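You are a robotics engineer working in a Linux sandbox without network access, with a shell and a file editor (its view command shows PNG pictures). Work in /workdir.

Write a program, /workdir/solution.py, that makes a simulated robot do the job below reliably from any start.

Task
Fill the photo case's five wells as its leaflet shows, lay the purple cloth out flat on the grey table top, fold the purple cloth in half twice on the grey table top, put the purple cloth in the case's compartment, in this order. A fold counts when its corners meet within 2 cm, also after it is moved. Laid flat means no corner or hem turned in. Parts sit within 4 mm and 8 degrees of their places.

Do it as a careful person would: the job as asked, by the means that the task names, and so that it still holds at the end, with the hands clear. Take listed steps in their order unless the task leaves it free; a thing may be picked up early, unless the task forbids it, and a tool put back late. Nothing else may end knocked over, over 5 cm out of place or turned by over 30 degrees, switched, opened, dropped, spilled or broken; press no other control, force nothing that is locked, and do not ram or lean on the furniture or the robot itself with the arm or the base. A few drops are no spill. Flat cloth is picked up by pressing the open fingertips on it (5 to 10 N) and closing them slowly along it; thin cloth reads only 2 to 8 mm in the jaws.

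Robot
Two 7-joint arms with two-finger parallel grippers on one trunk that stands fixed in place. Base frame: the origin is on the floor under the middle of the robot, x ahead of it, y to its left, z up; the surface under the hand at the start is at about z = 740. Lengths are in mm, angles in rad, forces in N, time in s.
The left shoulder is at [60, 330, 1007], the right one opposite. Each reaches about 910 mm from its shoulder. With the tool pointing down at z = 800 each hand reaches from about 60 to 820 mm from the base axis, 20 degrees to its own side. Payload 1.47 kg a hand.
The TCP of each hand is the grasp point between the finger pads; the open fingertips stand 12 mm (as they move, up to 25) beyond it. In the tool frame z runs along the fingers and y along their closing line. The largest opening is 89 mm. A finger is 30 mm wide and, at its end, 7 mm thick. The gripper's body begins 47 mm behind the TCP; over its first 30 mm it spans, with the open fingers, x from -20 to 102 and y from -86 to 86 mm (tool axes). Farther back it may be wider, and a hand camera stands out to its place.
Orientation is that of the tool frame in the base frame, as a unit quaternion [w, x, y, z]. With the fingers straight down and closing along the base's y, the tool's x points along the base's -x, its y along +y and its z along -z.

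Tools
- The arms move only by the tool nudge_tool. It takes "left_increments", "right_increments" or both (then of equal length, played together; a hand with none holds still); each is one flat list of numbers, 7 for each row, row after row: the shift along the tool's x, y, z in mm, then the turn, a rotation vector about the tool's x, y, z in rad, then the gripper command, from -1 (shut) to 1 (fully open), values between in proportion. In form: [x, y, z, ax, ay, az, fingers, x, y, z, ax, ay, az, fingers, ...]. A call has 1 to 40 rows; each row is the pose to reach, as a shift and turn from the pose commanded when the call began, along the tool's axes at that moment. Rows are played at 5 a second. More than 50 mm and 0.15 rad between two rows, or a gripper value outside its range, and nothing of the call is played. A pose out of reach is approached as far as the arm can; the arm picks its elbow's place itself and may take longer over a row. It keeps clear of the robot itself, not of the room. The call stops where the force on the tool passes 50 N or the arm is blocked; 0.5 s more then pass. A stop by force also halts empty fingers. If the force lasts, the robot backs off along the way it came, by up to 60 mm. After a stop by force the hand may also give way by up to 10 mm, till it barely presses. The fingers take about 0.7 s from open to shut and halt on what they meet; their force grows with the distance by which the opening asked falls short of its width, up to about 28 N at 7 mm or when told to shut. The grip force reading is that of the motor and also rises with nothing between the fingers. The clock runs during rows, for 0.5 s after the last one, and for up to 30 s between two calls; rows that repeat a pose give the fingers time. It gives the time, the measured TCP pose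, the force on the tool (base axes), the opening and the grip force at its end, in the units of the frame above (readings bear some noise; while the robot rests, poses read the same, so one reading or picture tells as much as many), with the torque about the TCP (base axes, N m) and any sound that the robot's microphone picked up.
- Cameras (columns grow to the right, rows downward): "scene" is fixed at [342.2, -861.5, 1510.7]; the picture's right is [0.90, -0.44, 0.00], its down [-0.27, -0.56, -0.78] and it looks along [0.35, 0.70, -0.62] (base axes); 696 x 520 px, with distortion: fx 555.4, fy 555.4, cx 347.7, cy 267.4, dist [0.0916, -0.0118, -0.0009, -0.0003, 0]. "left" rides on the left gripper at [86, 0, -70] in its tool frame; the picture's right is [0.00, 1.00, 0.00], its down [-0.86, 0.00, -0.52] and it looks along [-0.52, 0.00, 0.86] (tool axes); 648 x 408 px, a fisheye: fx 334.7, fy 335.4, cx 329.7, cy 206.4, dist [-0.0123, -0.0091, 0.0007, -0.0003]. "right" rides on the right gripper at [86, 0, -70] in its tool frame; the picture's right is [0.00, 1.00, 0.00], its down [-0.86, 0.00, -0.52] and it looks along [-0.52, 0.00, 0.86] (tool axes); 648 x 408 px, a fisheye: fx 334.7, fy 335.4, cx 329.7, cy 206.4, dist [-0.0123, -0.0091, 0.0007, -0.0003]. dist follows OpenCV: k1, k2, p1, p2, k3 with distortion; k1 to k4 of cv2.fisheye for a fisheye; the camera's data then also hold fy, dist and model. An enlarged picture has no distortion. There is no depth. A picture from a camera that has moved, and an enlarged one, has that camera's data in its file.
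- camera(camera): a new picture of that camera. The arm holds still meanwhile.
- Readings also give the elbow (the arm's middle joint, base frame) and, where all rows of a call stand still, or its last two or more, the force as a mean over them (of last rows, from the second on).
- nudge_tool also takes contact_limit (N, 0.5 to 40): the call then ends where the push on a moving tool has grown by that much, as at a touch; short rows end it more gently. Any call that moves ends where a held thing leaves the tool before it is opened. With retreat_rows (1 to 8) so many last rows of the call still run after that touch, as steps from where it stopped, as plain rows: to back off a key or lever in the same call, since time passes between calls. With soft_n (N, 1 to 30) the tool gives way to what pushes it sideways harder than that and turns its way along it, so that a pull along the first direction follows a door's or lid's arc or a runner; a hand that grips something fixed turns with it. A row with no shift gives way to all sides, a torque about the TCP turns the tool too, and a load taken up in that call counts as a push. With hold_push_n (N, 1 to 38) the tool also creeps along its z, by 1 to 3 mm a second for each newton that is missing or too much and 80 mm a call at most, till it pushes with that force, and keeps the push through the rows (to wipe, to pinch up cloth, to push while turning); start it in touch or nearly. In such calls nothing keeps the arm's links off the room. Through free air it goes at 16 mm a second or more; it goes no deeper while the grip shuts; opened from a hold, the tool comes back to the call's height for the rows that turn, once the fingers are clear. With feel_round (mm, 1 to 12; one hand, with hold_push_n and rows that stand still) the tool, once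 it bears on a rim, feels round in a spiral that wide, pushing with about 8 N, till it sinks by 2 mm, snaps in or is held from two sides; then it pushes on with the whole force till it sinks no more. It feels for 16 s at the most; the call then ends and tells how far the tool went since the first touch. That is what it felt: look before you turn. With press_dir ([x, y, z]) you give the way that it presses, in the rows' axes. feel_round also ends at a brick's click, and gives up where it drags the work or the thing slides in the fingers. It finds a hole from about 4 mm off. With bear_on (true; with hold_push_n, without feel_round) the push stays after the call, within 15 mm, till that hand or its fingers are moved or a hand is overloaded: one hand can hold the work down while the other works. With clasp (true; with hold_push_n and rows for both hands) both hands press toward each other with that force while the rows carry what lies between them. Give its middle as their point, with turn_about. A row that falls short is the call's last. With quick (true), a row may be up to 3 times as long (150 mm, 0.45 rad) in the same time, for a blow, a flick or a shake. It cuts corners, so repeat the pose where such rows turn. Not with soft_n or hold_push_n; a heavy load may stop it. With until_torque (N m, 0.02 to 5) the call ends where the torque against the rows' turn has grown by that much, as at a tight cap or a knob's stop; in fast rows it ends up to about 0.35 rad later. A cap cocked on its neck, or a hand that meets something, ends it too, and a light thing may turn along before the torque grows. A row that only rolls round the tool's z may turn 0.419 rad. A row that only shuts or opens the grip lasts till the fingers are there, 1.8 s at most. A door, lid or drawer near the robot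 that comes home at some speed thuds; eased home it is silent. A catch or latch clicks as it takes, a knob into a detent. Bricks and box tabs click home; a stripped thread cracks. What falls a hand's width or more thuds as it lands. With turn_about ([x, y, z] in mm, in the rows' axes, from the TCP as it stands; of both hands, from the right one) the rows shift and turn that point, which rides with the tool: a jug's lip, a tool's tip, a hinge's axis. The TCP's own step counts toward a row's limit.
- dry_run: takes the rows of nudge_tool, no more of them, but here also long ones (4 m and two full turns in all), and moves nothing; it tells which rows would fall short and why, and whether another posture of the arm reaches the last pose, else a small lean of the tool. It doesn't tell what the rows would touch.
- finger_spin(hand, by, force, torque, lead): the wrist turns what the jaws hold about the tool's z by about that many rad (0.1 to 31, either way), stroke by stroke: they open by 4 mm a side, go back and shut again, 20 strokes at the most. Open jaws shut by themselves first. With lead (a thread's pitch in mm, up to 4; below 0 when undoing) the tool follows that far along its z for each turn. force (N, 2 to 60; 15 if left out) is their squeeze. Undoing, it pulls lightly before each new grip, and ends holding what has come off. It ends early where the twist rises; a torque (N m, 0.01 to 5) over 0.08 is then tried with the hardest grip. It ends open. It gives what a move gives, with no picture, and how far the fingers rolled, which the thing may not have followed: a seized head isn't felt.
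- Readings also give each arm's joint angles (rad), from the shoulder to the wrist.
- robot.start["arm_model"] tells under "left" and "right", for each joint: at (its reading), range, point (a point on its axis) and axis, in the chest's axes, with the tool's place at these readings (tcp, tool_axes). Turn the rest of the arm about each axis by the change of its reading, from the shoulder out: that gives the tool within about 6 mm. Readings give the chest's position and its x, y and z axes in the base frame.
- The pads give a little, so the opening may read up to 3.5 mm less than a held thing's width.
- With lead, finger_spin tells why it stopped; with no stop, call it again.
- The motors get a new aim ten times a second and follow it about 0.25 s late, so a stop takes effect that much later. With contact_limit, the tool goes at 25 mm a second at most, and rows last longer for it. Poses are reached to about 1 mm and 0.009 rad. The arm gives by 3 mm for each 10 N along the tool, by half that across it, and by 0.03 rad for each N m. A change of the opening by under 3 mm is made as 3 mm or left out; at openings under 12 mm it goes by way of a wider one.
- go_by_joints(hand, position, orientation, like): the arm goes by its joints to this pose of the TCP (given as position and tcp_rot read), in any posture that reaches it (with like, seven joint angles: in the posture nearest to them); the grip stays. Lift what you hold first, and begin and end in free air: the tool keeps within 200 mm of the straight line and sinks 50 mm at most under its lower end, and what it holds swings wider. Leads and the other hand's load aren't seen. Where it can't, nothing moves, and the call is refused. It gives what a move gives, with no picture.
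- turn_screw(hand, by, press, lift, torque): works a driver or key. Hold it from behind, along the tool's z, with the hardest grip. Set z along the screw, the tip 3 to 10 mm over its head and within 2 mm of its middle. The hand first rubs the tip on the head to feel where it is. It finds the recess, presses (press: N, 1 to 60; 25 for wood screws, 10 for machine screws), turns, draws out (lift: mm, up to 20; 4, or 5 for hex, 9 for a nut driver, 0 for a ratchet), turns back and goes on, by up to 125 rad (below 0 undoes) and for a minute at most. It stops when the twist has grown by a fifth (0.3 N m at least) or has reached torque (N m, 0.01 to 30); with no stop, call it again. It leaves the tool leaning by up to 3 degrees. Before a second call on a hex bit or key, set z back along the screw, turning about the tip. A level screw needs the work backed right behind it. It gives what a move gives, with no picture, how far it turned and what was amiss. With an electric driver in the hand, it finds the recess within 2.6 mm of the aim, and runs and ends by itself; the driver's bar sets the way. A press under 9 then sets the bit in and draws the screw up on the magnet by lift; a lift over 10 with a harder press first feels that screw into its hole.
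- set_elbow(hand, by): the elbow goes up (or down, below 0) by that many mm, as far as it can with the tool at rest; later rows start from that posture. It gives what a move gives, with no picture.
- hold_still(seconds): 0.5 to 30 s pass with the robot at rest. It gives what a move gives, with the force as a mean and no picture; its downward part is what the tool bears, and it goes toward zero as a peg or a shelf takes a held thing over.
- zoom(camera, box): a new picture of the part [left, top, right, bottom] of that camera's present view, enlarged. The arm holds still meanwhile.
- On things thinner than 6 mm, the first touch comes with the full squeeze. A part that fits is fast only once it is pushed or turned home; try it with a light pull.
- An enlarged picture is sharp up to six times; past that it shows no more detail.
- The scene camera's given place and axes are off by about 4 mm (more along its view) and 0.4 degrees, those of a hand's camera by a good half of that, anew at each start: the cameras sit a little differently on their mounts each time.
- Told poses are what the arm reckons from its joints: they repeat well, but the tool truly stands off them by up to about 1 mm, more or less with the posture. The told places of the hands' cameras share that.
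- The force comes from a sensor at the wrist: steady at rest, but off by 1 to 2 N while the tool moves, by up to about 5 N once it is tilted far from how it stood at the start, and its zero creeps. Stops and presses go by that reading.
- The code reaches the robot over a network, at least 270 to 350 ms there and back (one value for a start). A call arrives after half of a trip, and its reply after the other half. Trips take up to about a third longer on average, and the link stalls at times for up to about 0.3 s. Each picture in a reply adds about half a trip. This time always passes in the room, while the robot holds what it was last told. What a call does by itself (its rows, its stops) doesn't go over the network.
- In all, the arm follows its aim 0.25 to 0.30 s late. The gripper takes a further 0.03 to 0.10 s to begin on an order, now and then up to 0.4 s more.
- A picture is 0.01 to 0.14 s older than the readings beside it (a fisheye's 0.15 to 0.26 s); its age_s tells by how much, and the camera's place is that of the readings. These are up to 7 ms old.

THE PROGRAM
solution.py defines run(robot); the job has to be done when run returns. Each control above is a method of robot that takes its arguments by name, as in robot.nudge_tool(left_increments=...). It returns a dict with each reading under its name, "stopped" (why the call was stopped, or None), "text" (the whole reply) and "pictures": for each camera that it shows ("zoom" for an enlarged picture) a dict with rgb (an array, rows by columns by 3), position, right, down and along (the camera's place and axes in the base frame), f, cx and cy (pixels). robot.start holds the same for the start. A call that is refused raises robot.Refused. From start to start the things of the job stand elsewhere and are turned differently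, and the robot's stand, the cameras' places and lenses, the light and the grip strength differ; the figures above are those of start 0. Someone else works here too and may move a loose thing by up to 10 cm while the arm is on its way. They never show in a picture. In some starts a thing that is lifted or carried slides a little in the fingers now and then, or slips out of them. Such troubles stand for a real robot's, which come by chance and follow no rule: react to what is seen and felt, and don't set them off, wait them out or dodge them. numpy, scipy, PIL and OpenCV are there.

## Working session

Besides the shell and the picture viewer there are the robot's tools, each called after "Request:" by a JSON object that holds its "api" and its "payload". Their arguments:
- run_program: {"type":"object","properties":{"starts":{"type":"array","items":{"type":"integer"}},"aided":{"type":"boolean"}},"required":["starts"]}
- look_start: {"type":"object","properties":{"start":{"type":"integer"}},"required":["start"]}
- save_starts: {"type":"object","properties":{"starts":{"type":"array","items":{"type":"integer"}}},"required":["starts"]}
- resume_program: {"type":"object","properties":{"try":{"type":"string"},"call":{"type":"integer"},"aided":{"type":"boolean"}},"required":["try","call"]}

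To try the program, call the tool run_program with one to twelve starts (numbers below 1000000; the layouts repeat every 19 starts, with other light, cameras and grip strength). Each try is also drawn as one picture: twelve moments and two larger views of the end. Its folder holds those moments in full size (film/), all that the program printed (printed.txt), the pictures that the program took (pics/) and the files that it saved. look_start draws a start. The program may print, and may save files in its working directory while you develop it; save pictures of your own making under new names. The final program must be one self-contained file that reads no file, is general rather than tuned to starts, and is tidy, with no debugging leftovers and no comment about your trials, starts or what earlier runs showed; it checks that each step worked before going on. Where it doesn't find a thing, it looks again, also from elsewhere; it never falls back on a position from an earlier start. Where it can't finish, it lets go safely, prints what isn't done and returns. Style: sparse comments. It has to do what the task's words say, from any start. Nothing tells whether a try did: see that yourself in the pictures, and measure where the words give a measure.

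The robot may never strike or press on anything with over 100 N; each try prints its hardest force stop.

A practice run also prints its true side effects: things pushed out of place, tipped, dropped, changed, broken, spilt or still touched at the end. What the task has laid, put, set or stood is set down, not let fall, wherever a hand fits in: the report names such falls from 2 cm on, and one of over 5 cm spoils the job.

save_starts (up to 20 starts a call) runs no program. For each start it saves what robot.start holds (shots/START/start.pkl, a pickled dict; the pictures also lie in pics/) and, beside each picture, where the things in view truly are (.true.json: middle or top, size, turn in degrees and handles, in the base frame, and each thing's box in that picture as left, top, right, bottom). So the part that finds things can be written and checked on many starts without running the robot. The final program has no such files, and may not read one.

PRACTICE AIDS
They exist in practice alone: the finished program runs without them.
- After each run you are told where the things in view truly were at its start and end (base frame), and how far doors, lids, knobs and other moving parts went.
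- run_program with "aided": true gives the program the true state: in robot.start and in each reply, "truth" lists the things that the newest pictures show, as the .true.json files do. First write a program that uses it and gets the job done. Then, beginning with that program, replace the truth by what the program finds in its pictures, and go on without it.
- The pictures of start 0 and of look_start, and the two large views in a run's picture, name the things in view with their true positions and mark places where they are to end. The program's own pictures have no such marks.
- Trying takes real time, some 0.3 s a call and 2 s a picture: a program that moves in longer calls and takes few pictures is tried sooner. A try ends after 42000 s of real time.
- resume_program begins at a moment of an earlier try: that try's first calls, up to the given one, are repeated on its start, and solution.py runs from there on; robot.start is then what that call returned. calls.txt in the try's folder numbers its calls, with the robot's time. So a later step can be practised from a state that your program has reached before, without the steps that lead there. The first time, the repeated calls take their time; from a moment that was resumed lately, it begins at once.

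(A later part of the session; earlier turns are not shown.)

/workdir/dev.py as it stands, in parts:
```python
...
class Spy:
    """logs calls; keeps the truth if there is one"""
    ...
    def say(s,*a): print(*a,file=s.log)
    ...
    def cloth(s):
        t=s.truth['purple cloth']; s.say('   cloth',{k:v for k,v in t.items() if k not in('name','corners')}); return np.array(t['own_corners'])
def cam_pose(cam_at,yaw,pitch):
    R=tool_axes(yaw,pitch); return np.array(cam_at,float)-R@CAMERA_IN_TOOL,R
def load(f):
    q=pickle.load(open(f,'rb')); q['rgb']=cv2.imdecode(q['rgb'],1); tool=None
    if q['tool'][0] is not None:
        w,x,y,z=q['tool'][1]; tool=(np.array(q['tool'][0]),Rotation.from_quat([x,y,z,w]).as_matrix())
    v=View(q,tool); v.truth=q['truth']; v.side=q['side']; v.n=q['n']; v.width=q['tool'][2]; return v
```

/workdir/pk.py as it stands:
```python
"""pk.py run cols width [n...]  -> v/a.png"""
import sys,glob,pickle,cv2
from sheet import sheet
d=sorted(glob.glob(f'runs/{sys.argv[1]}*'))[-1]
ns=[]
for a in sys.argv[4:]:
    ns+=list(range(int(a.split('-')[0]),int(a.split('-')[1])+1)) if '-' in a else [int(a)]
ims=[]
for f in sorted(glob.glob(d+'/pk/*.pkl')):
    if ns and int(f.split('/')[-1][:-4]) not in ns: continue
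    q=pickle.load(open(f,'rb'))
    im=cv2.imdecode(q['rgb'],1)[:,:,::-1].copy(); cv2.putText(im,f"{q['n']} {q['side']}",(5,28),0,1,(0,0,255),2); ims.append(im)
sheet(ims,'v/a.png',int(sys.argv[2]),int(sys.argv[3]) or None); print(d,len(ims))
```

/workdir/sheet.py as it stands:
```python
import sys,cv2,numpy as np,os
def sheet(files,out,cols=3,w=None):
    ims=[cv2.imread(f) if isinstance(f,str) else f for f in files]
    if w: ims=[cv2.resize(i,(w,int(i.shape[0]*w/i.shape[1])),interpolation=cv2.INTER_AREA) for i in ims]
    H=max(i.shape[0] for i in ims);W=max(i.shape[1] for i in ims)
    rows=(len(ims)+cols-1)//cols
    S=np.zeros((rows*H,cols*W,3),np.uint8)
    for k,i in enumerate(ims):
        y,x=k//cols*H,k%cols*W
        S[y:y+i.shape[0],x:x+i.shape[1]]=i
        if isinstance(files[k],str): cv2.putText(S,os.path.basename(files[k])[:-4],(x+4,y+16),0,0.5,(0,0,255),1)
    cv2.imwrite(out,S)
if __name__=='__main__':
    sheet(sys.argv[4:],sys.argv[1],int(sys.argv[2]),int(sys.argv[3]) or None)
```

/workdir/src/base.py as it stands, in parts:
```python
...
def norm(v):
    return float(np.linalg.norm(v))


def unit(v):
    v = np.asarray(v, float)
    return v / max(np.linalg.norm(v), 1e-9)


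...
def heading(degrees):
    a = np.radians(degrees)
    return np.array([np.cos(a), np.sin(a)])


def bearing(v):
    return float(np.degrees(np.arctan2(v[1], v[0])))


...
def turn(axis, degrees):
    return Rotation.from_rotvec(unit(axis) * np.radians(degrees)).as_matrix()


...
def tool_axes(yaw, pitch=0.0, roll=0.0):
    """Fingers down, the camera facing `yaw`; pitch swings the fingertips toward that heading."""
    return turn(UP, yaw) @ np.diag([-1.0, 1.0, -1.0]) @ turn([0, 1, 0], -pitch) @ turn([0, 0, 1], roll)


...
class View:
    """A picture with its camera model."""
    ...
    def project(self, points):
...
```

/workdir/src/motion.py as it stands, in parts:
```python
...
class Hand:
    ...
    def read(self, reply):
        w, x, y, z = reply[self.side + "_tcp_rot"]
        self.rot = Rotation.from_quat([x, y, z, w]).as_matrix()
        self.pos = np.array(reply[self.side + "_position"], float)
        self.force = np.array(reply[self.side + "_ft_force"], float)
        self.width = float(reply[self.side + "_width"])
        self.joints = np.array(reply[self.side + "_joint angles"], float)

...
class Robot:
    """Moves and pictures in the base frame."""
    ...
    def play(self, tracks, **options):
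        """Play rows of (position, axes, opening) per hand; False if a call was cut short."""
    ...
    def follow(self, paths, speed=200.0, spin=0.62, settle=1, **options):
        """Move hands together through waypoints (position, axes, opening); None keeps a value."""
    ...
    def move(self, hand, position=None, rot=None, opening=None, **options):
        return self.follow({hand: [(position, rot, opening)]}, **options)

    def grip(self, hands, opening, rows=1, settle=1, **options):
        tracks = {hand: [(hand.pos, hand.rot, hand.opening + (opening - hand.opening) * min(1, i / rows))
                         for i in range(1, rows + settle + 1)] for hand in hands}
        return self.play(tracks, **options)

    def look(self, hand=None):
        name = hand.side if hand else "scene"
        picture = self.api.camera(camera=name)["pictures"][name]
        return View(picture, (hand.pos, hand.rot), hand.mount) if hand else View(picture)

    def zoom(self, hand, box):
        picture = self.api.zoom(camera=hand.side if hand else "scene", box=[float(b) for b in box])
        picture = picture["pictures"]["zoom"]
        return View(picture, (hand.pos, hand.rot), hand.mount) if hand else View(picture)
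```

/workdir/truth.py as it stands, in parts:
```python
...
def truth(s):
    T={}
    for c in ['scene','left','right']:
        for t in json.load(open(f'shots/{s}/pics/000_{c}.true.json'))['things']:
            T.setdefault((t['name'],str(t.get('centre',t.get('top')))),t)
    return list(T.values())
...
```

View /workdir/v/a.png

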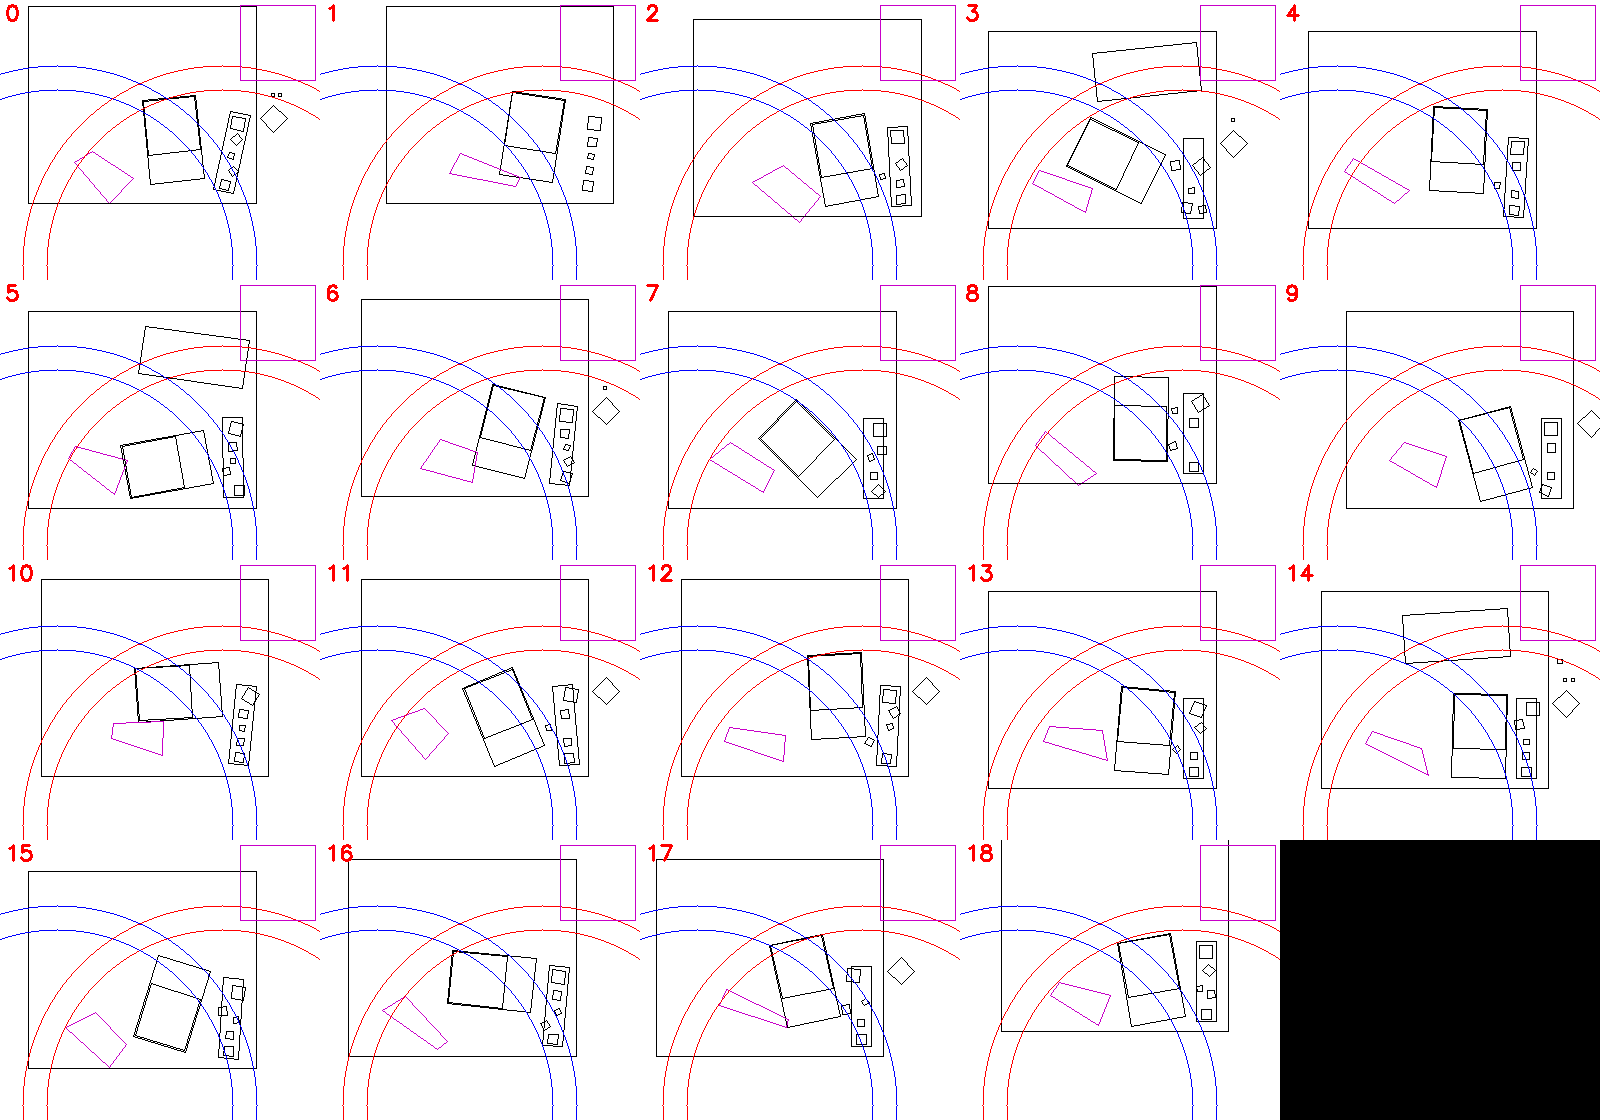

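```bash
cd /workdir; cat > exp.py <<'E'
exec(open('/workdir/dev.py').read())
X0,Y0,NX,NY=120,-250,800,850
def ortho(v,z=742):
    g=np.stack(np.meshgrid(X0+np.arange(NX),Y0+np.arange(NY)),-1).astype(np.float32)
    uv=v.project(np.dstack([g,np.full(g.shape[:2],z)])).astype(np.float32)
    return cv2.remap(v.rgb,uv[...,0],uv[...,1],cv2.INTER_LINEAR)
def purple(rgb):
    f=np.log(cv2.GaussianBlur(rgb,(0,0),0.8).astype(np.float32)+8)
    m=((f[...,2]-f[...,1]>0.2)&(f[...,0]-f[...,1]>0.06)).astype(np.uint8)
    m=cv2.morphologyEx(m,cv2.MORPH_CLOSE,np.ones((5,5)))
    l,n=ndimage.label(m); k=np.argmax(np.bincount(l.ravel())[1:])+1
    return ndimage.binary_fill_holes(l==k)
def pts(m): return np.argwhere(m)[:,::-1]+np.array([X0,Y0],float)
def zoomon(b,h,c,r):
    o=h.pos+h.rot@CAMERA_IN_TOOL
    v=View(dict(b.api.start['pictures'][h.side] if 'pictures' in b.api.start and h.side in b.api.start['pictures'] else pickle.load(open('/workdir/shots/0/start.pkl','rb'))['pictures'][h.side],position=o,right=h.rot@[0,1,0],down=h.rot@[-.856,0,-.517],along=h.rot@[-.517,0,.856]))
    uv=v.project([at(np.array(c[:2])+r*heading(a),742) for a in range(0,360,30)])
    return b.zoom(h,np.r_[np.maximum(uv.min(0),0),np.minimum(uv.max(0),[647,407])])
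def must(ok):
    if not ok: raise GiveUp
def pinch(b,T,w=36,z=763.5):
    must(b.follow({h:[(at(p,815),R,w)] for h,(p,R) in T.items()},settle=0,speed=245,spin=.73))
    must(b.follow({h:[(at(p,772),R,w),(at(p,768),R,w),(at(p,765),R,w),(at(p,z),R,w)] for h,(p,R) in T.items()},speed=120,settle=0))
    b.play({h:[(h.pos+[0,0,0.05*i],h.rot,w*(1-i/6)) for i in range(1,7)]+[(h.pos,h.rot,0)] for h in T})
def stretch(b,far,f=4):
    L,R=b.left,b.right; d=unit(L.pos-R.pos); e=(far-norm(L.pos-R.pos))/2
    b.follow({L:[(L.pos+d*e,None,None)],R:[(R.pos-d*e,None,None)]},speed=25,contact_limit=f,settle=0)
    b.api.say('   span',norm(L.pos-R.pos)); return norm(L.pos-R.pos)
E
cat > solution.py <<'E'
exec(open('/workdir/exp.py').read())
def run(robot):
  x=Spy(robot); b=Robot(x); L,R=b.left,b.right
  try:
    tb=x.truth['grey table top']['top']; near=tb[0]-394; edge=tb[1]+455
    c=x.truth['purple cloth']['centre']
    p,Q=cam_pose([c[0],c[1]-60,1100],90,-15)
    b.follow({L:[(p,Q,89)],R:[([near+150,-300,1000],tool_axes(-90),None)]},spin=.73)
    P=pts(purple(ortho(zoomon(b,L,c,170),750))); m=P.mean(0)
    tip=P[np.argmax(np.linalg.norm(P-m,axis=1))]; g=P[np.linalg.norm(P-tip,axis=1)<40].mean(0)
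    yaw=(bearing(tip-g)-30)%180+30
    pinch(b,{L:(g,tool_axes(yaw))},45,764)
    tail=np.array([near+90,edge-360]); d=heading(45)
    Q=tool_axes(135 if yaw>90 else 45)
    must(b.follow({L:[(at(m,950),None,None),(at(tail-d*30,1230),Q,None)]},settle=3,speed=245)); b.look(); x.cloth()
    must(b.follow({L:[(at(tail+d*40,1120),None,None),(at(tail+d*380,790),None,None)]},speed=200))
    p,Q=cam_pose([tail[0]-60,tail[1],950],0,0)
    must(b.move(R,p,Q,speed=245,spin=.73))
    P=pts(purple(ortho(b.look(R)))); x.cloth()
    tip=P[np.argmax(np.linalg.norm(P-L.pos[:2],axis=1))]; g=P[np.linalg.norm(P-tip,axis=1)<40].mean(0)
    x.say('   tip',tip,g)
    pinch(b,{R:(g,tool_axes(np.clip(bearing(g-tip),-60,30)))})
    mid=np.array([near+330,edge-220]); half=norm((L.pos-R.pos)[:2])/2-10
    e=np.array([0,1.]); T=turn(UP,45)
    must(b.follow({L:[(L.pos+[0,0,150],None,None),(at(mid+e*half,1080),T@L.rot,None)],R:[(R.pos+[0,0,175],None,None),(at(mid-e*half,1080),None,None)]},settle=0))
    half=stretch(b,430)/2-4
    b.look(); x.cloth()
    way=[(-30,1030),(-280,780)]
    must(b.follow({h:[(at(mid+e*half*s+[dx,0],z),None,None) for dx,z in way] for h,s in((L,1),(R,-1))},speed=150))
    b.grip([L],45)
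    p,Q=cam_pose([mid[0]-130,mid[1]+100,1130],270,-15)
    b.follow({L:[(L.pos+[0,20,100],None,None),(p,Q,89)]},speed=245,spin=.73)
    zoomon(b,L,mid+[-150,0],230); x.cloth()
  except GiveUp: pass
E
```

```text
(no output)
```

Request:
{"api": "run_program", "payload": {"starts": [14,13,2,4], "aided": true}}

```text
start 14: the program ran to its end; ended at 51 s after 21 calls; force stops 0; side effects: pk cloth is still touched; picture: runs/005_start14/film.png
truly, at the start (base frame, mm): orange photo case middle [416.0, -238.0, 753.0], turned -91.0 degrees; puck light middle [525.0, -450.0, 765.0], turned -90.0 degrees; macro lens middle [273.0, -425.0, 768.0], turned -90.0 degrees; ball head middle [337.0, -425.0, 777.0], turned -90.0 degrees; putty pot middle [462.0, -397.0, 767.0], turned 8.0 degrees; lens spray middle [392.0, -425.0, 780.0], turned -90.0 degrees; purple cloth middle [358.0, 99.0, 761.0], its own corners [[374.0, 207.0, 741.0], [427.0, 87.0, 741.0], [259.0, -32.0, 764.0], [297.0, 83.0, 741.0]], 22% lying open; grey table top top [599.0, -60.0, 740.0], turned 90.0 degrees; case's compartment top [472.0, -239.0, 745.0], turned -91.0 degrees; narrow plywood board middle [405.0, -425.0, 744.0], turned -90.0 degrees; cross coupler middle [545.0, -585.0, 753.0], turned -45.0 degrees; photo kit leaflet middle [815.0, -146.0, 873.0], turned -86.0 degrees; nylon spacer middle [640.0, -580.0, 758.0], turned -90.0 degrees; nylon spacer middle [640.0, -610.0, 758.0], turned -90.0 degrees; roller post middle [715.0, -558.0, 760.0], turned -90.0 degrees
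truly, at the end (base frame, mm): orange photo case middle [416.0, -238.0, 753.0], turned -91.0 degrees; puck light middle [525.0, -450.0, 765.0], turned -90.0 degrees; macro lens middle [273.0, -425.0, 768.0], turned -90.0 degrees; ball head middle [337.0, -425.0, 777.0], turned -90.0 degrees; putty pot middle [462.0, -397.0, 767.0], turned 8.0 degrees; lens spray middle [392.0, -425.0, 780.0], turned -90.0 degrees; purple cloth middle [324.0, 137.0, 747.0], its own corners [[259.0, -1.0, 741.0], [404.0, 56.0, 745.0], [264.0, 348.0, 748.0], [461.0, 189.0, 741.0]], 43% lying open; grey table top top [599.0, -60.0, 740.0], turned 90.0 degrees; case's compartment top [472.0, -239.0, 745.0], turned -91.0 degrees

start 13: the program ran to its end; ended at 52 s after 20 calls; force stops 0; side effects: pk cloth is still touched; picture: runs/005_start13/film.png
truly, at the start (base frame, mm): orange photo case middle [437.0, -180.0, 753.0], turned -95.0 degrees; puck light middle [522.0, -393.0, 765.0], turned -111.0 degrees; macro lens middle [273.0, -375.0, 768.0], turned -90.0 degrees; ball head middle [337.0, -375.0, 777.0], turned -90.0 degrees; putty pot middle [448.0, -403.0, 767.0], turned -139.0 degrees; lens spray middle [362.0, -307.0, 762.0], turned -140.0 degrees; purple cloth middle [389.0, 92.0, 757.0], its own corners [[389.0, 211.0, 741.0], [443.0, 95.0, 741.0], [311.0, -6.0, 789.0], [334.0, 15.0, 753.0]], 22% lying open; grey table top top [599.0, -10.0, 740.0], turned 90.0 degrees; case's compartment top [493.0, -184.0, 745.0], turned -95.0 degrees; narrow plywood board middle [405.0, -375.0, 744.0], turned -90.0 degrees
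truly, at the end (base frame, mm): orange photo case middle [437.0, -180.0, 753.0], turned -95.0 degrees; puck light middle [522.0, -393.0, 765.0], turned -111.0 degrees; macro lens middle [273.0, -375.0, 768.0], turned -90.0 degrees; ball head middle [337.0, -375.0, 777.0], turned -90.0 degrees; putty pot middle [448.0, -403.0, 767.0], turned -139.0 degrees; lens spray middle [362.0, -307.0, 762.0], turned -140.0 degrees; purple cloth middle [303.0, 234.0, 751.0], its own corners [[238.0, 417.0, 741.0], [445.0, 299.0, 741.0], [228.0, 48.0, 752.0], [388.0, 204.0, 741.0]], 36% lying open; grey table top top [599.0, -10.0, 740.0], turned 90.0 degrees; case's compartment top [493.0, -184.0, 745.0], turned -95.0 degrees

start 2: the program ran to its end; ended at 52 s after 21 calls; force stops 0; side effects: pk cloth is still touched; picture: runs/005_start2/film.png
truly, at the start (base frame, mm): orange photo case middle [480.0, -259.0, 753.0], turned -80.0 degrees; puck light middle [572.0, -470.0, 765.0], turned -87.0 degrees; macro lens middle [322.0, -484.0, 768.0], turned -87.0 degrees; ball head middle [386.0, -481.0, 777.0], turned -87.0 degrees; putty pot middle [463.0, -485.0, 767.0], turned -143.0 degrees; lens spray middle [414.0, -410.0, 762.0], turned -175.0 degrees; purple cloth middle [369.0, -30.0, 757.0], its own corners [[383.0, 95.0, 741.0], [422.0, -28.0, 741.0], [264.0, -122.0, 757.0], [232.0, -77.0, 723.0]], 29% lying open; grey table top top [649.0, -110.0, 740.0], turned 90.0 degrees; case's compartment top [535.0, -250.0, 745.0], turned -80.0 degrees; narrow plywood board middle [454.0, -477.0, 744.0], turned -87.0 degrees
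truly, at the end (base frame, mm): orange photo case middle [480.0, -259.0, 753.0], turned -80.0 degrees; puck light middle [572.0, -470.0, 765.0], turned -87.0 degrees; macro lens middle [322.0, -484.0, 768.0], turned -87.0 degrees; ball head middle [386.0, -481.0, 777.0], turned -87.0 degrees; putty pot middle [463.0, -485.0, 767.0], turned -143.0 degrees; lens spray middle [414.0, -410.0, 762.0], turned -175.0 degrees; purple cloth middle [341.0, 118.0, 748.0], its own corners [[248.0, 290.0, 741.0], [443.0, 212.0, 741.0], [282.0, -27.0, 741.0], [343.0, 57.0, 741.0]], 42% lying open; grey table top top [649.0, -110.0, 740.0], turned 90.0 degrees; case's compartment top [535.0, -250.0, 745.0], turned -80.0 degrees

start 4: the program ran to its end; ended at 50 s after 20 calls; force stops 0; side effects: pk cloth is still touched; picture: runs/005_start4/film.png
truly, at the start (base frame, mm): orange photo case middle [520.0, -154.0, 753.0], turned -93.0 degrees; puck light middle [528.0, -390.0, 765.0], turned -93.0 degrees; macro lens middle [278.0, -377.0, 768.0], turned -93.0 degrees; ball head middle [342.0, -380.0, 777.0], turned -93.0 degrees; putty pot middle [454.0, -386.0, 767.0], turned -93.0 degrees; lens spray middle [378.0, -309.0, 751.0], turned 177.0 degrees; purple cloth middle [398.0, 168.0, 758.0], its own corners [[426.0, 287.0, 741.0], [479.0, 178.0, 741.0], [343.0, 120.0, 761.0], [383.0, 94.0, 757.0]], 23% lying open; grey table top top [599.0, -10.0, 740.0], turned 90.0 degrees; case's compartment top [576.0, -157.0, 745.0], turned -93.0 degrees; narrow plywood board middle [410.0, -384.0, 744.0], turned -93.0 degrees
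truly, at the end (base frame, mm): orange photo case middle [520.0, -154.0, 753.0], turned -93.0 degrees; puck light middle [528.0, -390.0, 765.0], turned -93.0 degrees; macro lens middle [278.0, -377.0, 768.0], turned -93.0 degrees; ball head middle [342.0, -380.0, 777.0], turned -93.0 degrees; putty pot middle [454.0, -386.0, 767.0], turned -93.0 degrees; lens spray middle [378.0, -309.0, 751.0], turned 177.0 degrees; purple cloth middle [304.0, 222.0, 745.0], its own corners [[216.0, 449.0, 753.0], [435.0, 236.0, 759.0], [247.0, 28.0, 766.0], [450.0, 240.0, 741.0]], 42% lying open; grey table top top [599.0, -10.0, 740.0], turned 90.0 degrees; case's compartment top [576.0, -157.0, 745.0], turned -93.0 degrees; narrow plywood board middle [410.0, -384.0, 744.0], turned -93.0 degrees
```

```bash
cd /workdir; cut -c1-260 runs/005_start14/log.txt; for s in 14 13 2 4; do stat -c '%y' runs/005_start$s/log.txt; grep span runs/005_start$s/log.txt; done; cat > t2.py <<'E'
exec(open('exp.py').read())
import glob
from sheet import sheet
ims=[]
for k in (-3,-2,-1):
  for s in (14,13,2,4):
    v=load(sorted(glob.glob(f'runs/005_start{s}/pk/*'))[k]); im=v.rgb[:,:,::-1].copy()
    for i,c in enumerate(v.truth['purple cloth']['own_corners']): cv2.circle(im,tuple(v.project(c).astype(int)),6,(0,255,0),1)
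    ims.append(im if k==-1 else im[:408])
a=[np.hstack([cv2.resize(i,(450,i.shape[0]*450//i.shape[1])) for i in ims[j:j+4]]) for j in (0,4,8)]
cv2.imwrite('v/a.png',np.vstack(a))
E
python3 t2.py
```

```text
[1] {left: 12, right: 12} real=4.3/4 t=3.2 L[358.1,104.0,1010.1] F[-0.6,-0.4,-0.8] w88.8 q[0.7,-0.5,-0.2,2.4,0.2,1.1,-1.1] R[355.4,-299.8,999.6] F[0.1,0.1,-0.1] w88.8 q[0.9,-0.8,-0.6,2.5,-0.4,1.4,-1.0]
[2] zoom {camera: left, box: [183.0, 13.0, 476.0, 304.0]} real=1.7/6
[3] {left: 5} real=2.6/9 t=5.7 L[272.1,-11.7,815.0] F[0.0,-0.3,-0.3] w45.2 q[0.9,0.0,0.1,2.5,-0.0,0.6,-1.2]
[4] {left: 5} real=6.2/15 t=7.5 L[274.0,-11.7,764.7] F[0.0,-0.2,1.0] w45.2 q[0.9,0.2,0.1,2.5,-0.0,0.5,-1.2]
[5] {left: 7} real=17.6/32 t=11.6 L[274.0,-11.6,766.2] F[-0.3,0.5,4.1] w1.6 q[0.9,0.2,0.1,2.5,-0.0,0.4,-1.2]
[6] {left: 15} real=19.6/52 t=15.5 L[275.0,13.4,1227.9] F[0.0,0.2,-0.4] w1.6 q[0.9,-0.2,0.1,1.5,0.0,1.9,-1.4]
[7] camera {camera: scene} real=2.2/54
   cloth {'centre': [295.0, 33.0, 985.0], 'top_z': 1213.0, 'own_corners': [[325.0, 89.0, 770.0], [337.0, -13.0, 885.0], [250.0, 4.0, 1194.0], [344.0, 1.0, 924.0]], 'lies_open': 0.11}
[8] {left: 17} real=21.9/76 t=20.4 L[564.6,301.0,788.1] F[0.3,-0.2,0.2] w1.6 q[0.4,0.4,-0.4,2.1,0.2,0.7,-2.5]
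[9] {right: 12} real=15.9/92 t=23.6 R[321.2,35.2,880.7] F[0.0,0.0,0.0] w88.8 q[1.6,0.1,-0.7,2.3,0.0,0.8,-2.2]
[10] camera {camera: right} real=3.2/95
   cloth {'centre': [447.0, 196.0, 752.0], 'top_z': 785.0, 'own_corners': [[360.0, 96.0, 741.0], [445.0, 77.0, 741.0], [538.0, 296.0, 764.0], [469.0, 113.0, 741.0]], 'lies_open': 0.37}
   tip [284. 178.] [305.24217366 179.06142942]
[11] {right: 4} real=9.9/105 t=26.0 R[306.0,179.7,815.9] F[0.0,-0.3,0.0] w36.0 q[1.6,0.6,-0.6,1.8,0.4,0.9,-2.3]
[12] {right: 5} real=10.1/115 t=27.9 R[304.5,179.4,766.2] F[-0.7,-0.3,5.9] w36.4 q[1.6,0.7,-0.5,1.8,0.4,0.8,-2.4]
[13] {right: 7} real=18.7/134 t=30.9 R[305.4,179.9,766.4] F[-0.8,-0.2,5.4] w2.0 q[1.6,0.7,-0.5,1.8,0.4,0.8,-2.4]
[14] {left: 13, right: 13} real=21.2/155 t=34.4 L[534.2,307.3,1079.7] F[-0.2,0.0,-0.5] w1.6 q[0.5,-0.0,-0.5,1.7,-0.0,1.4,-1.5] R[534.9,43.4,1076.2] F[-0.2,0.4,-0.3] w2.0 q[1.1,0.6,-0.7,1.0,0.4,1.6,-2.7]
[15] {left: 17, right: 17, contact_limit: 4} real=17.8/173 t=37.2 L[535.0,344.7,1080.2] F[0.0,-3.3,-0.2] w1.6 q[0.5,-0.0,-0.5,1.7,0.0,1.4,-1.6] R[534.6,5.1,1075.1] F[-0.3,3.4,-0.4] w2.4 q[1.1,0.5,-0.8,1.2,0.3,1.6,-2.8] !! ["stopped in row 10 (left hand): the f
   span 339.63852843869165
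[16] camera {camera: scene} real=2.9/176
   cloth {'centre': [550.0, 158.0, 990.0], 'top_z': 1066.0, 'own_corners': [[475.0, -36.0, 944.0], [561.0, 98.0, 910.0], [520.0, 321.0, 1061.0], [517.0, 210.0, 848.0]], 'lies_open': 0.15}
[17] {left: 15, right: 15} real=25.2/201 t=41.8 L[256.2,338.8,779.7] F[0.3,-2.2,0.1] w1.6 q[0.4,-0.7,-0.8,3.2,-0.8,0.7,-1.2] R[255.0,9.4,781.8] F[-0.1,2.0,0.1] w2.0 q[1.7,0.1,-0.6,2.5,0.2,0.5,-2.3]
[18] {left: 2} real=9.6/211 t=43.5 L[256.0,338.7,779.5] F[-0.2,-0.3,-0.5] w44.4 q[0.4,-0.7,-0.8,3.2,-0.8,0.7,-1.2]
[19] {left: 23} real=32.4/243 t=49.1 L[391.8,223.4,1025.3] F[0.9,0.4,0.4] w84.8 q[-0.0,-0.4,0.4,2.2,-0.1,1.4,1.6]
[20] {left: 3} real=9.1/252 t=50.5 L[405.4,210.6,1039.9] F[0.7,0.5,0.4] w88.8 q[-0.1,-0.3,0.5,2.1,-0.1,1.4,2.0]
[21] zoom {camera: left, box: [143.0, 3.0, 491.0, 347.0]} real=3.3/256
   cloth {'centre': [324.0, 137.0, 747.0], 'top_z': 776.0, 'own_corners': [[259.0, -1.0, 741.0], [404.0, 56.0, 745.0], [264.0, 348.0, 748.0], [461.0, 189.0, 741.0]], 'lies_open': 0.43}
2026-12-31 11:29:35.139682144 +0000
   span 339.63852843869165
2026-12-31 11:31:15.646035881 +0000
   span 347.24407842323245
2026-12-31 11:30:34.431744813 +0000
   span 313.13145801723596
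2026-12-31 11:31:37.641721964 +0000
   span 387.8066270707606
```

View /workdir/v/a.png

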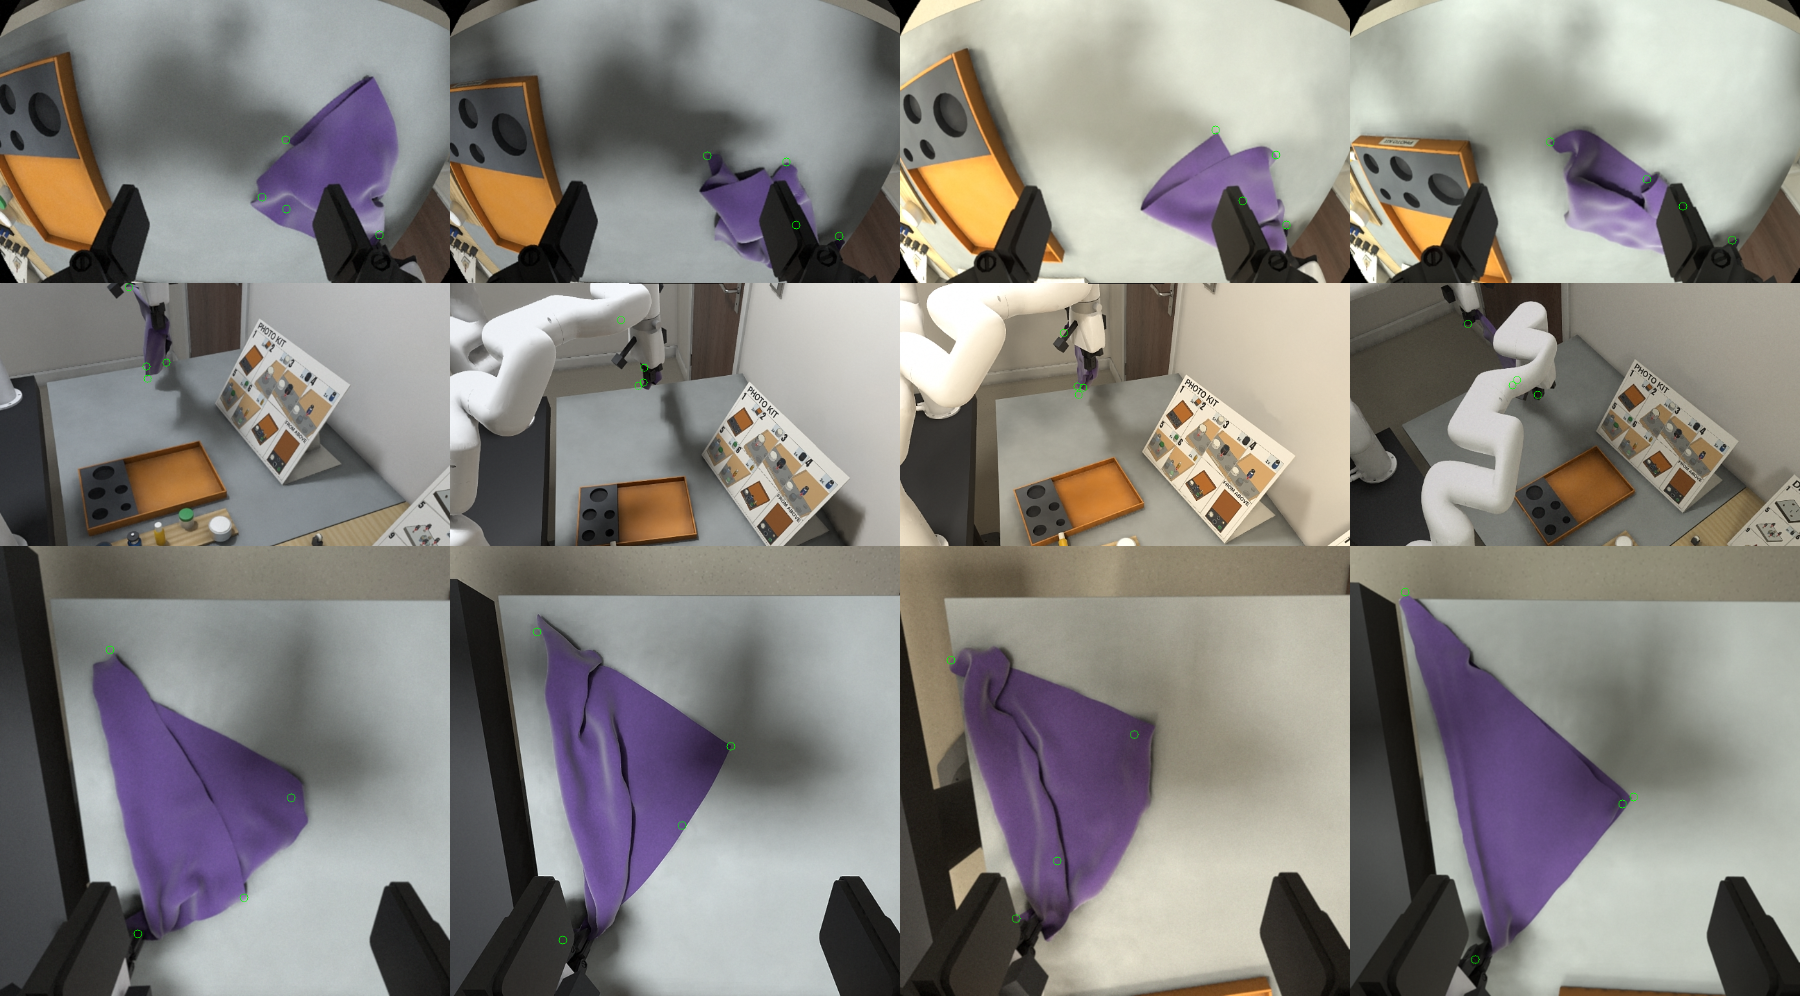

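```bash
cd /workdir
cat > solution.py <<'E'
exec(open('/workdir/exp.py').read())
def run(robot):
  x=Spy(robot); b=Robot(x); L,R=b.left,b.right
  try:
    b.grip([R],36)
    b.follow({R:[(R.pos+[0,0,100],None,None),([350,-250,950],None,None)]})
    for g,yaw,w,z in [((412,236),180,20,766),((412,236),180,20,763.5),((350,150),225,36,766.5),((340,300),135,36,763.5),((412,236),270,36,766),((412,236),180,36,763.5)]:
        pinch(b,{L:(g,tool_axes(yaw))},w,z)
        b.move(L,at(g,815),settle=0)
        b.look(L); x.cloth()
        b.move(L,at(g,765),settle=0,speed=100)
        b.grip([L],w+6,rows=2,settle=0)
        b.move(L,at(g,815),settle=0)
        b.look(L); x.cloth()
  except GiveUp: pass
E
```

```text
(no output)
```

Request:
{"api": "resume_program", "payload": {"try": "005_start4", "call": 20, "aided": true}}

```text
start 4: the program ran to its end; ended at 166 s after 56 calls; force stops 0; side effects: none; picture: runs/006_start4/film.png
truly, at the start (base frame, mm): orange photo case middle [520.0, -154.0, 753.0], turned -93.0 degrees; puck light middle [528.0, -390.0, 765.0], turned -93.0 degrees; macro lens middle [278.0, -377.0, 768.0], turned -93.0 degrees; ball head middle [342.0, -380.0, 777.0], turned -93.0 degrees; putty pot middle [454.0, -386.0, 767.0], turned -93.0 degrees; lens spray middle [378.0, -309.0, 751.0], turned 177.0 degrees; purple cloth middle [398.0, 168.0, 758.0], its own corners [[426.0, 287.0, 741.0], [479.0, 178.0, 741.0], [343.0, 120.0, 761.0], [383.0, 94.0, 757.0]], 23% lying open; grey table top top [599.0, -10.0, 740.0], turned 90.0 degrees; case's compartment top [576.0, -157.0, 745.0], turned -93.0 degrees; narrow plywood board middle [410.0, -384.0, 744.0], turned -93.0 degrees
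truly, at the end (base frame, mm): orange photo case middle [520.0, -154.0, 753.0], turned -93.0 degrees; puck light middle [528.0, -390.0, 765.0], turned -93.0 degrees; macro lens middle [278.0, -377.0, 768.0], turned -93.0 degrees; ball head middle [342.0, -380.0, 777.0], turned -93.0 degrees; putty pot middle [454.0, -386.0, 767.0], turned -93.0 degrees; lens spray middle [378.0, -309.0, 751.0], turned 177.0 degrees; purple cloth middle [326.0, 226.0, 743.0], its own corners [[246.0, 459.0, 752.0], [435.0, 267.0, 751.0], [292.0, -11.0, 762.0], [470.0, 237.0, 743.0]], 48% lying open; grey table top top [599.0, -10.0, 740.0], turned 90.0 degrees; case's compartment top [576.0, -157.0, 745.0], turned -93.0 degrees; narrow plywood board middle [410.0, -384.0, 744.0], turned -93.0 degrees; cross coupler middle [545.0, -535.0, 753.0], turned -45.0 degrees; nylon spacer middle [640.0, -530.0, 758.0], turned -90.0 degrees
```

```bash
cd /workdir; grep -E "cloth|left: 7|!!" runs/006*/log.txt | cut -c1-220; python3 pk.py 006 4 400
```

```text
[5] {left: 7} real=35.5/68 t=68.8 L[412.6,236.1,766.6] F[-0.2,-0.6,1.4] w0.0 q[-0.1,0.1,0.4,2.6,-0.1,0.4,0.3]
   cloth {'centre': [304.0, 222.0, 743.0], 'top_z': 770.0, 'own_corners': [[218.0, 452.0, 752.0], [444.0, 236.0, 758.0], [241.0, 3.0, 754.0], [453.0, 243.0, 741.0]], 'lies_open': 0.46}
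   cloth {'centre': [305.0, 222.0, 743.0], 'top_z': 770.0, 'own_corners': [[218.0, 452.0, 752.0], [443.0, 238.0, 758.0], [241.0, 3.0, 754.0], [452.0, 244.0, 743.0]], 'lies_open': 0.46}
[14] {left: 7} real=20.5/123 t=83.0 L[414.0,235.7,766.5] F[0.1,0.5,5.2] w0.0 q[-0.2,0.1,0.4,2.6,-0.1,0.4,0.3]
   cloth {'centre': [310.0, 222.0, 743.0], 'top_z': 768.0, 'own_corners': [[228.0, 454.0, 753.0], [449.0, 236.0, 757.0], [249.0, 2.0, 754.0], [459.0, 242.0, 741.0]], 'lies_open': 0.45}
   cloth {'centre': [310.0, 222.0, 743.0], 'top_z': 768.0, 'own_corners': [[228.0, 454.0, 753.0], [448.0, 234.0, 758.0], [249.0, 2.0, 754.0], [460.0, 240.0, 743.0]], 'lies_open': 0.46}
[23] {left: 7} real=33.5/193 t=97.9 L[350.6,149.8,766.6] F[0.0,-0.5,1.1] w0.0 q[-0.1,0.0,0.7,2.7,-0.0,0.4,1.4]
   cloth {'centre': [307.0, 227.0, 742.0], 'top_z': 764.0, 'own_corners': [[226.0, 460.0, 751.0], [446.0, 237.0, 758.0], [251.0, -6.0, 755.0], [458.0, 243.0, 743.0]], 'lies_open': 0.47}
   cloth {'centre': [311.0, 223.0, 742.0], 'top_z': 764.0, 'own_corners': [[229.0, 457.0, 752.0], [450.0, 236.0, 758.0], [250.0, -8.0, 755.0], [462.0, 242.0, 743.0]], 'lies_open': 0.47}
[32] {left: 7} real=54.3/292 t=118.0 L[341.5,300.1,767.0] F[0.8,0.9,6.4] w6.8 q[-0.0,-0.1,0.2,2.9,0.1,0.4,-0.7]
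   cloth {'centre': [316.0, 231.0, 749.0], 'top_z': 803.0, 'own_corners': [[255.0, 461.0, 750.0], [419.0, 287.0, 751.0], [282.0, -2.0, 764.0], [462.0, 247.0, 743.0]], 'lies_open': 0.45}
   cloth {'centre': [315.0, 229.0, 743.0], 'top_z': 767.0, 'own_corners': [[249.0, 461.0, 751.0], [423.0, 275.0, 761.0], [279.0, -3.0, 763.0], [463.0, 245.0, 744.0]], 'lies_open': 0.46}
[41] {left: 7} real=20.7/374 t=136.3 L[412.4,236.6,769.4] F[-0.9,1.9,9.4] w7.1 q[-0.3,0.1,0.6,2.6,-0.1,0.4,1.9]
   cloth {'centre': [325.0, 230.0, 746.0], 'top_z': 799.0, 'own_corners': [[245.0, 461.0, 751.0], [408.0, 274.0, 791.0], [298.0, -6.0, 762.0], [467.0, 240.0, 741.0]], 'lies_open': 0.47}
   cloth {'centre': [321.0, 231.0, 743.0], 'top_z': 762.0, 'own_corners': [[245.0, 461.0, 751.0], [425.0, 265.0, 757.0], [297.0, -6.0, 762.0], [462.0, 241.0, 741.0]], 'lies_open': 0.47}
[50] {left: 7} real=46.2/475 t=157.8 L[414.0,235.0,767.0] F[-1.1,-0.2,9.0] w1.4 q[-0.2,0.1,0.5,2.6,-0.1,0.4,0.3]
   cloth {'centre': [323.0, 228.0, 745.0], 'top_z': 789.0, 'own_corners': [[246.0, 461.0, 752.0], [421.0, 254.0, 745.0], [299.0, -9.0, 761.0], [468.0, 239.0, 742.0]], 'lies_open': 0.47}
   cloth {'centre': [326.0, 226.0, 743.0], 'top_z': 766.0, 'own_corners': [[246.0, 459.0, 752.0], [435.0, 267.0, 751.0], [292.0, -11.0, 762.0], [470.0, 237.0, 743.0]], 'lies_open': 0.48}
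runs/006_start4 12
```

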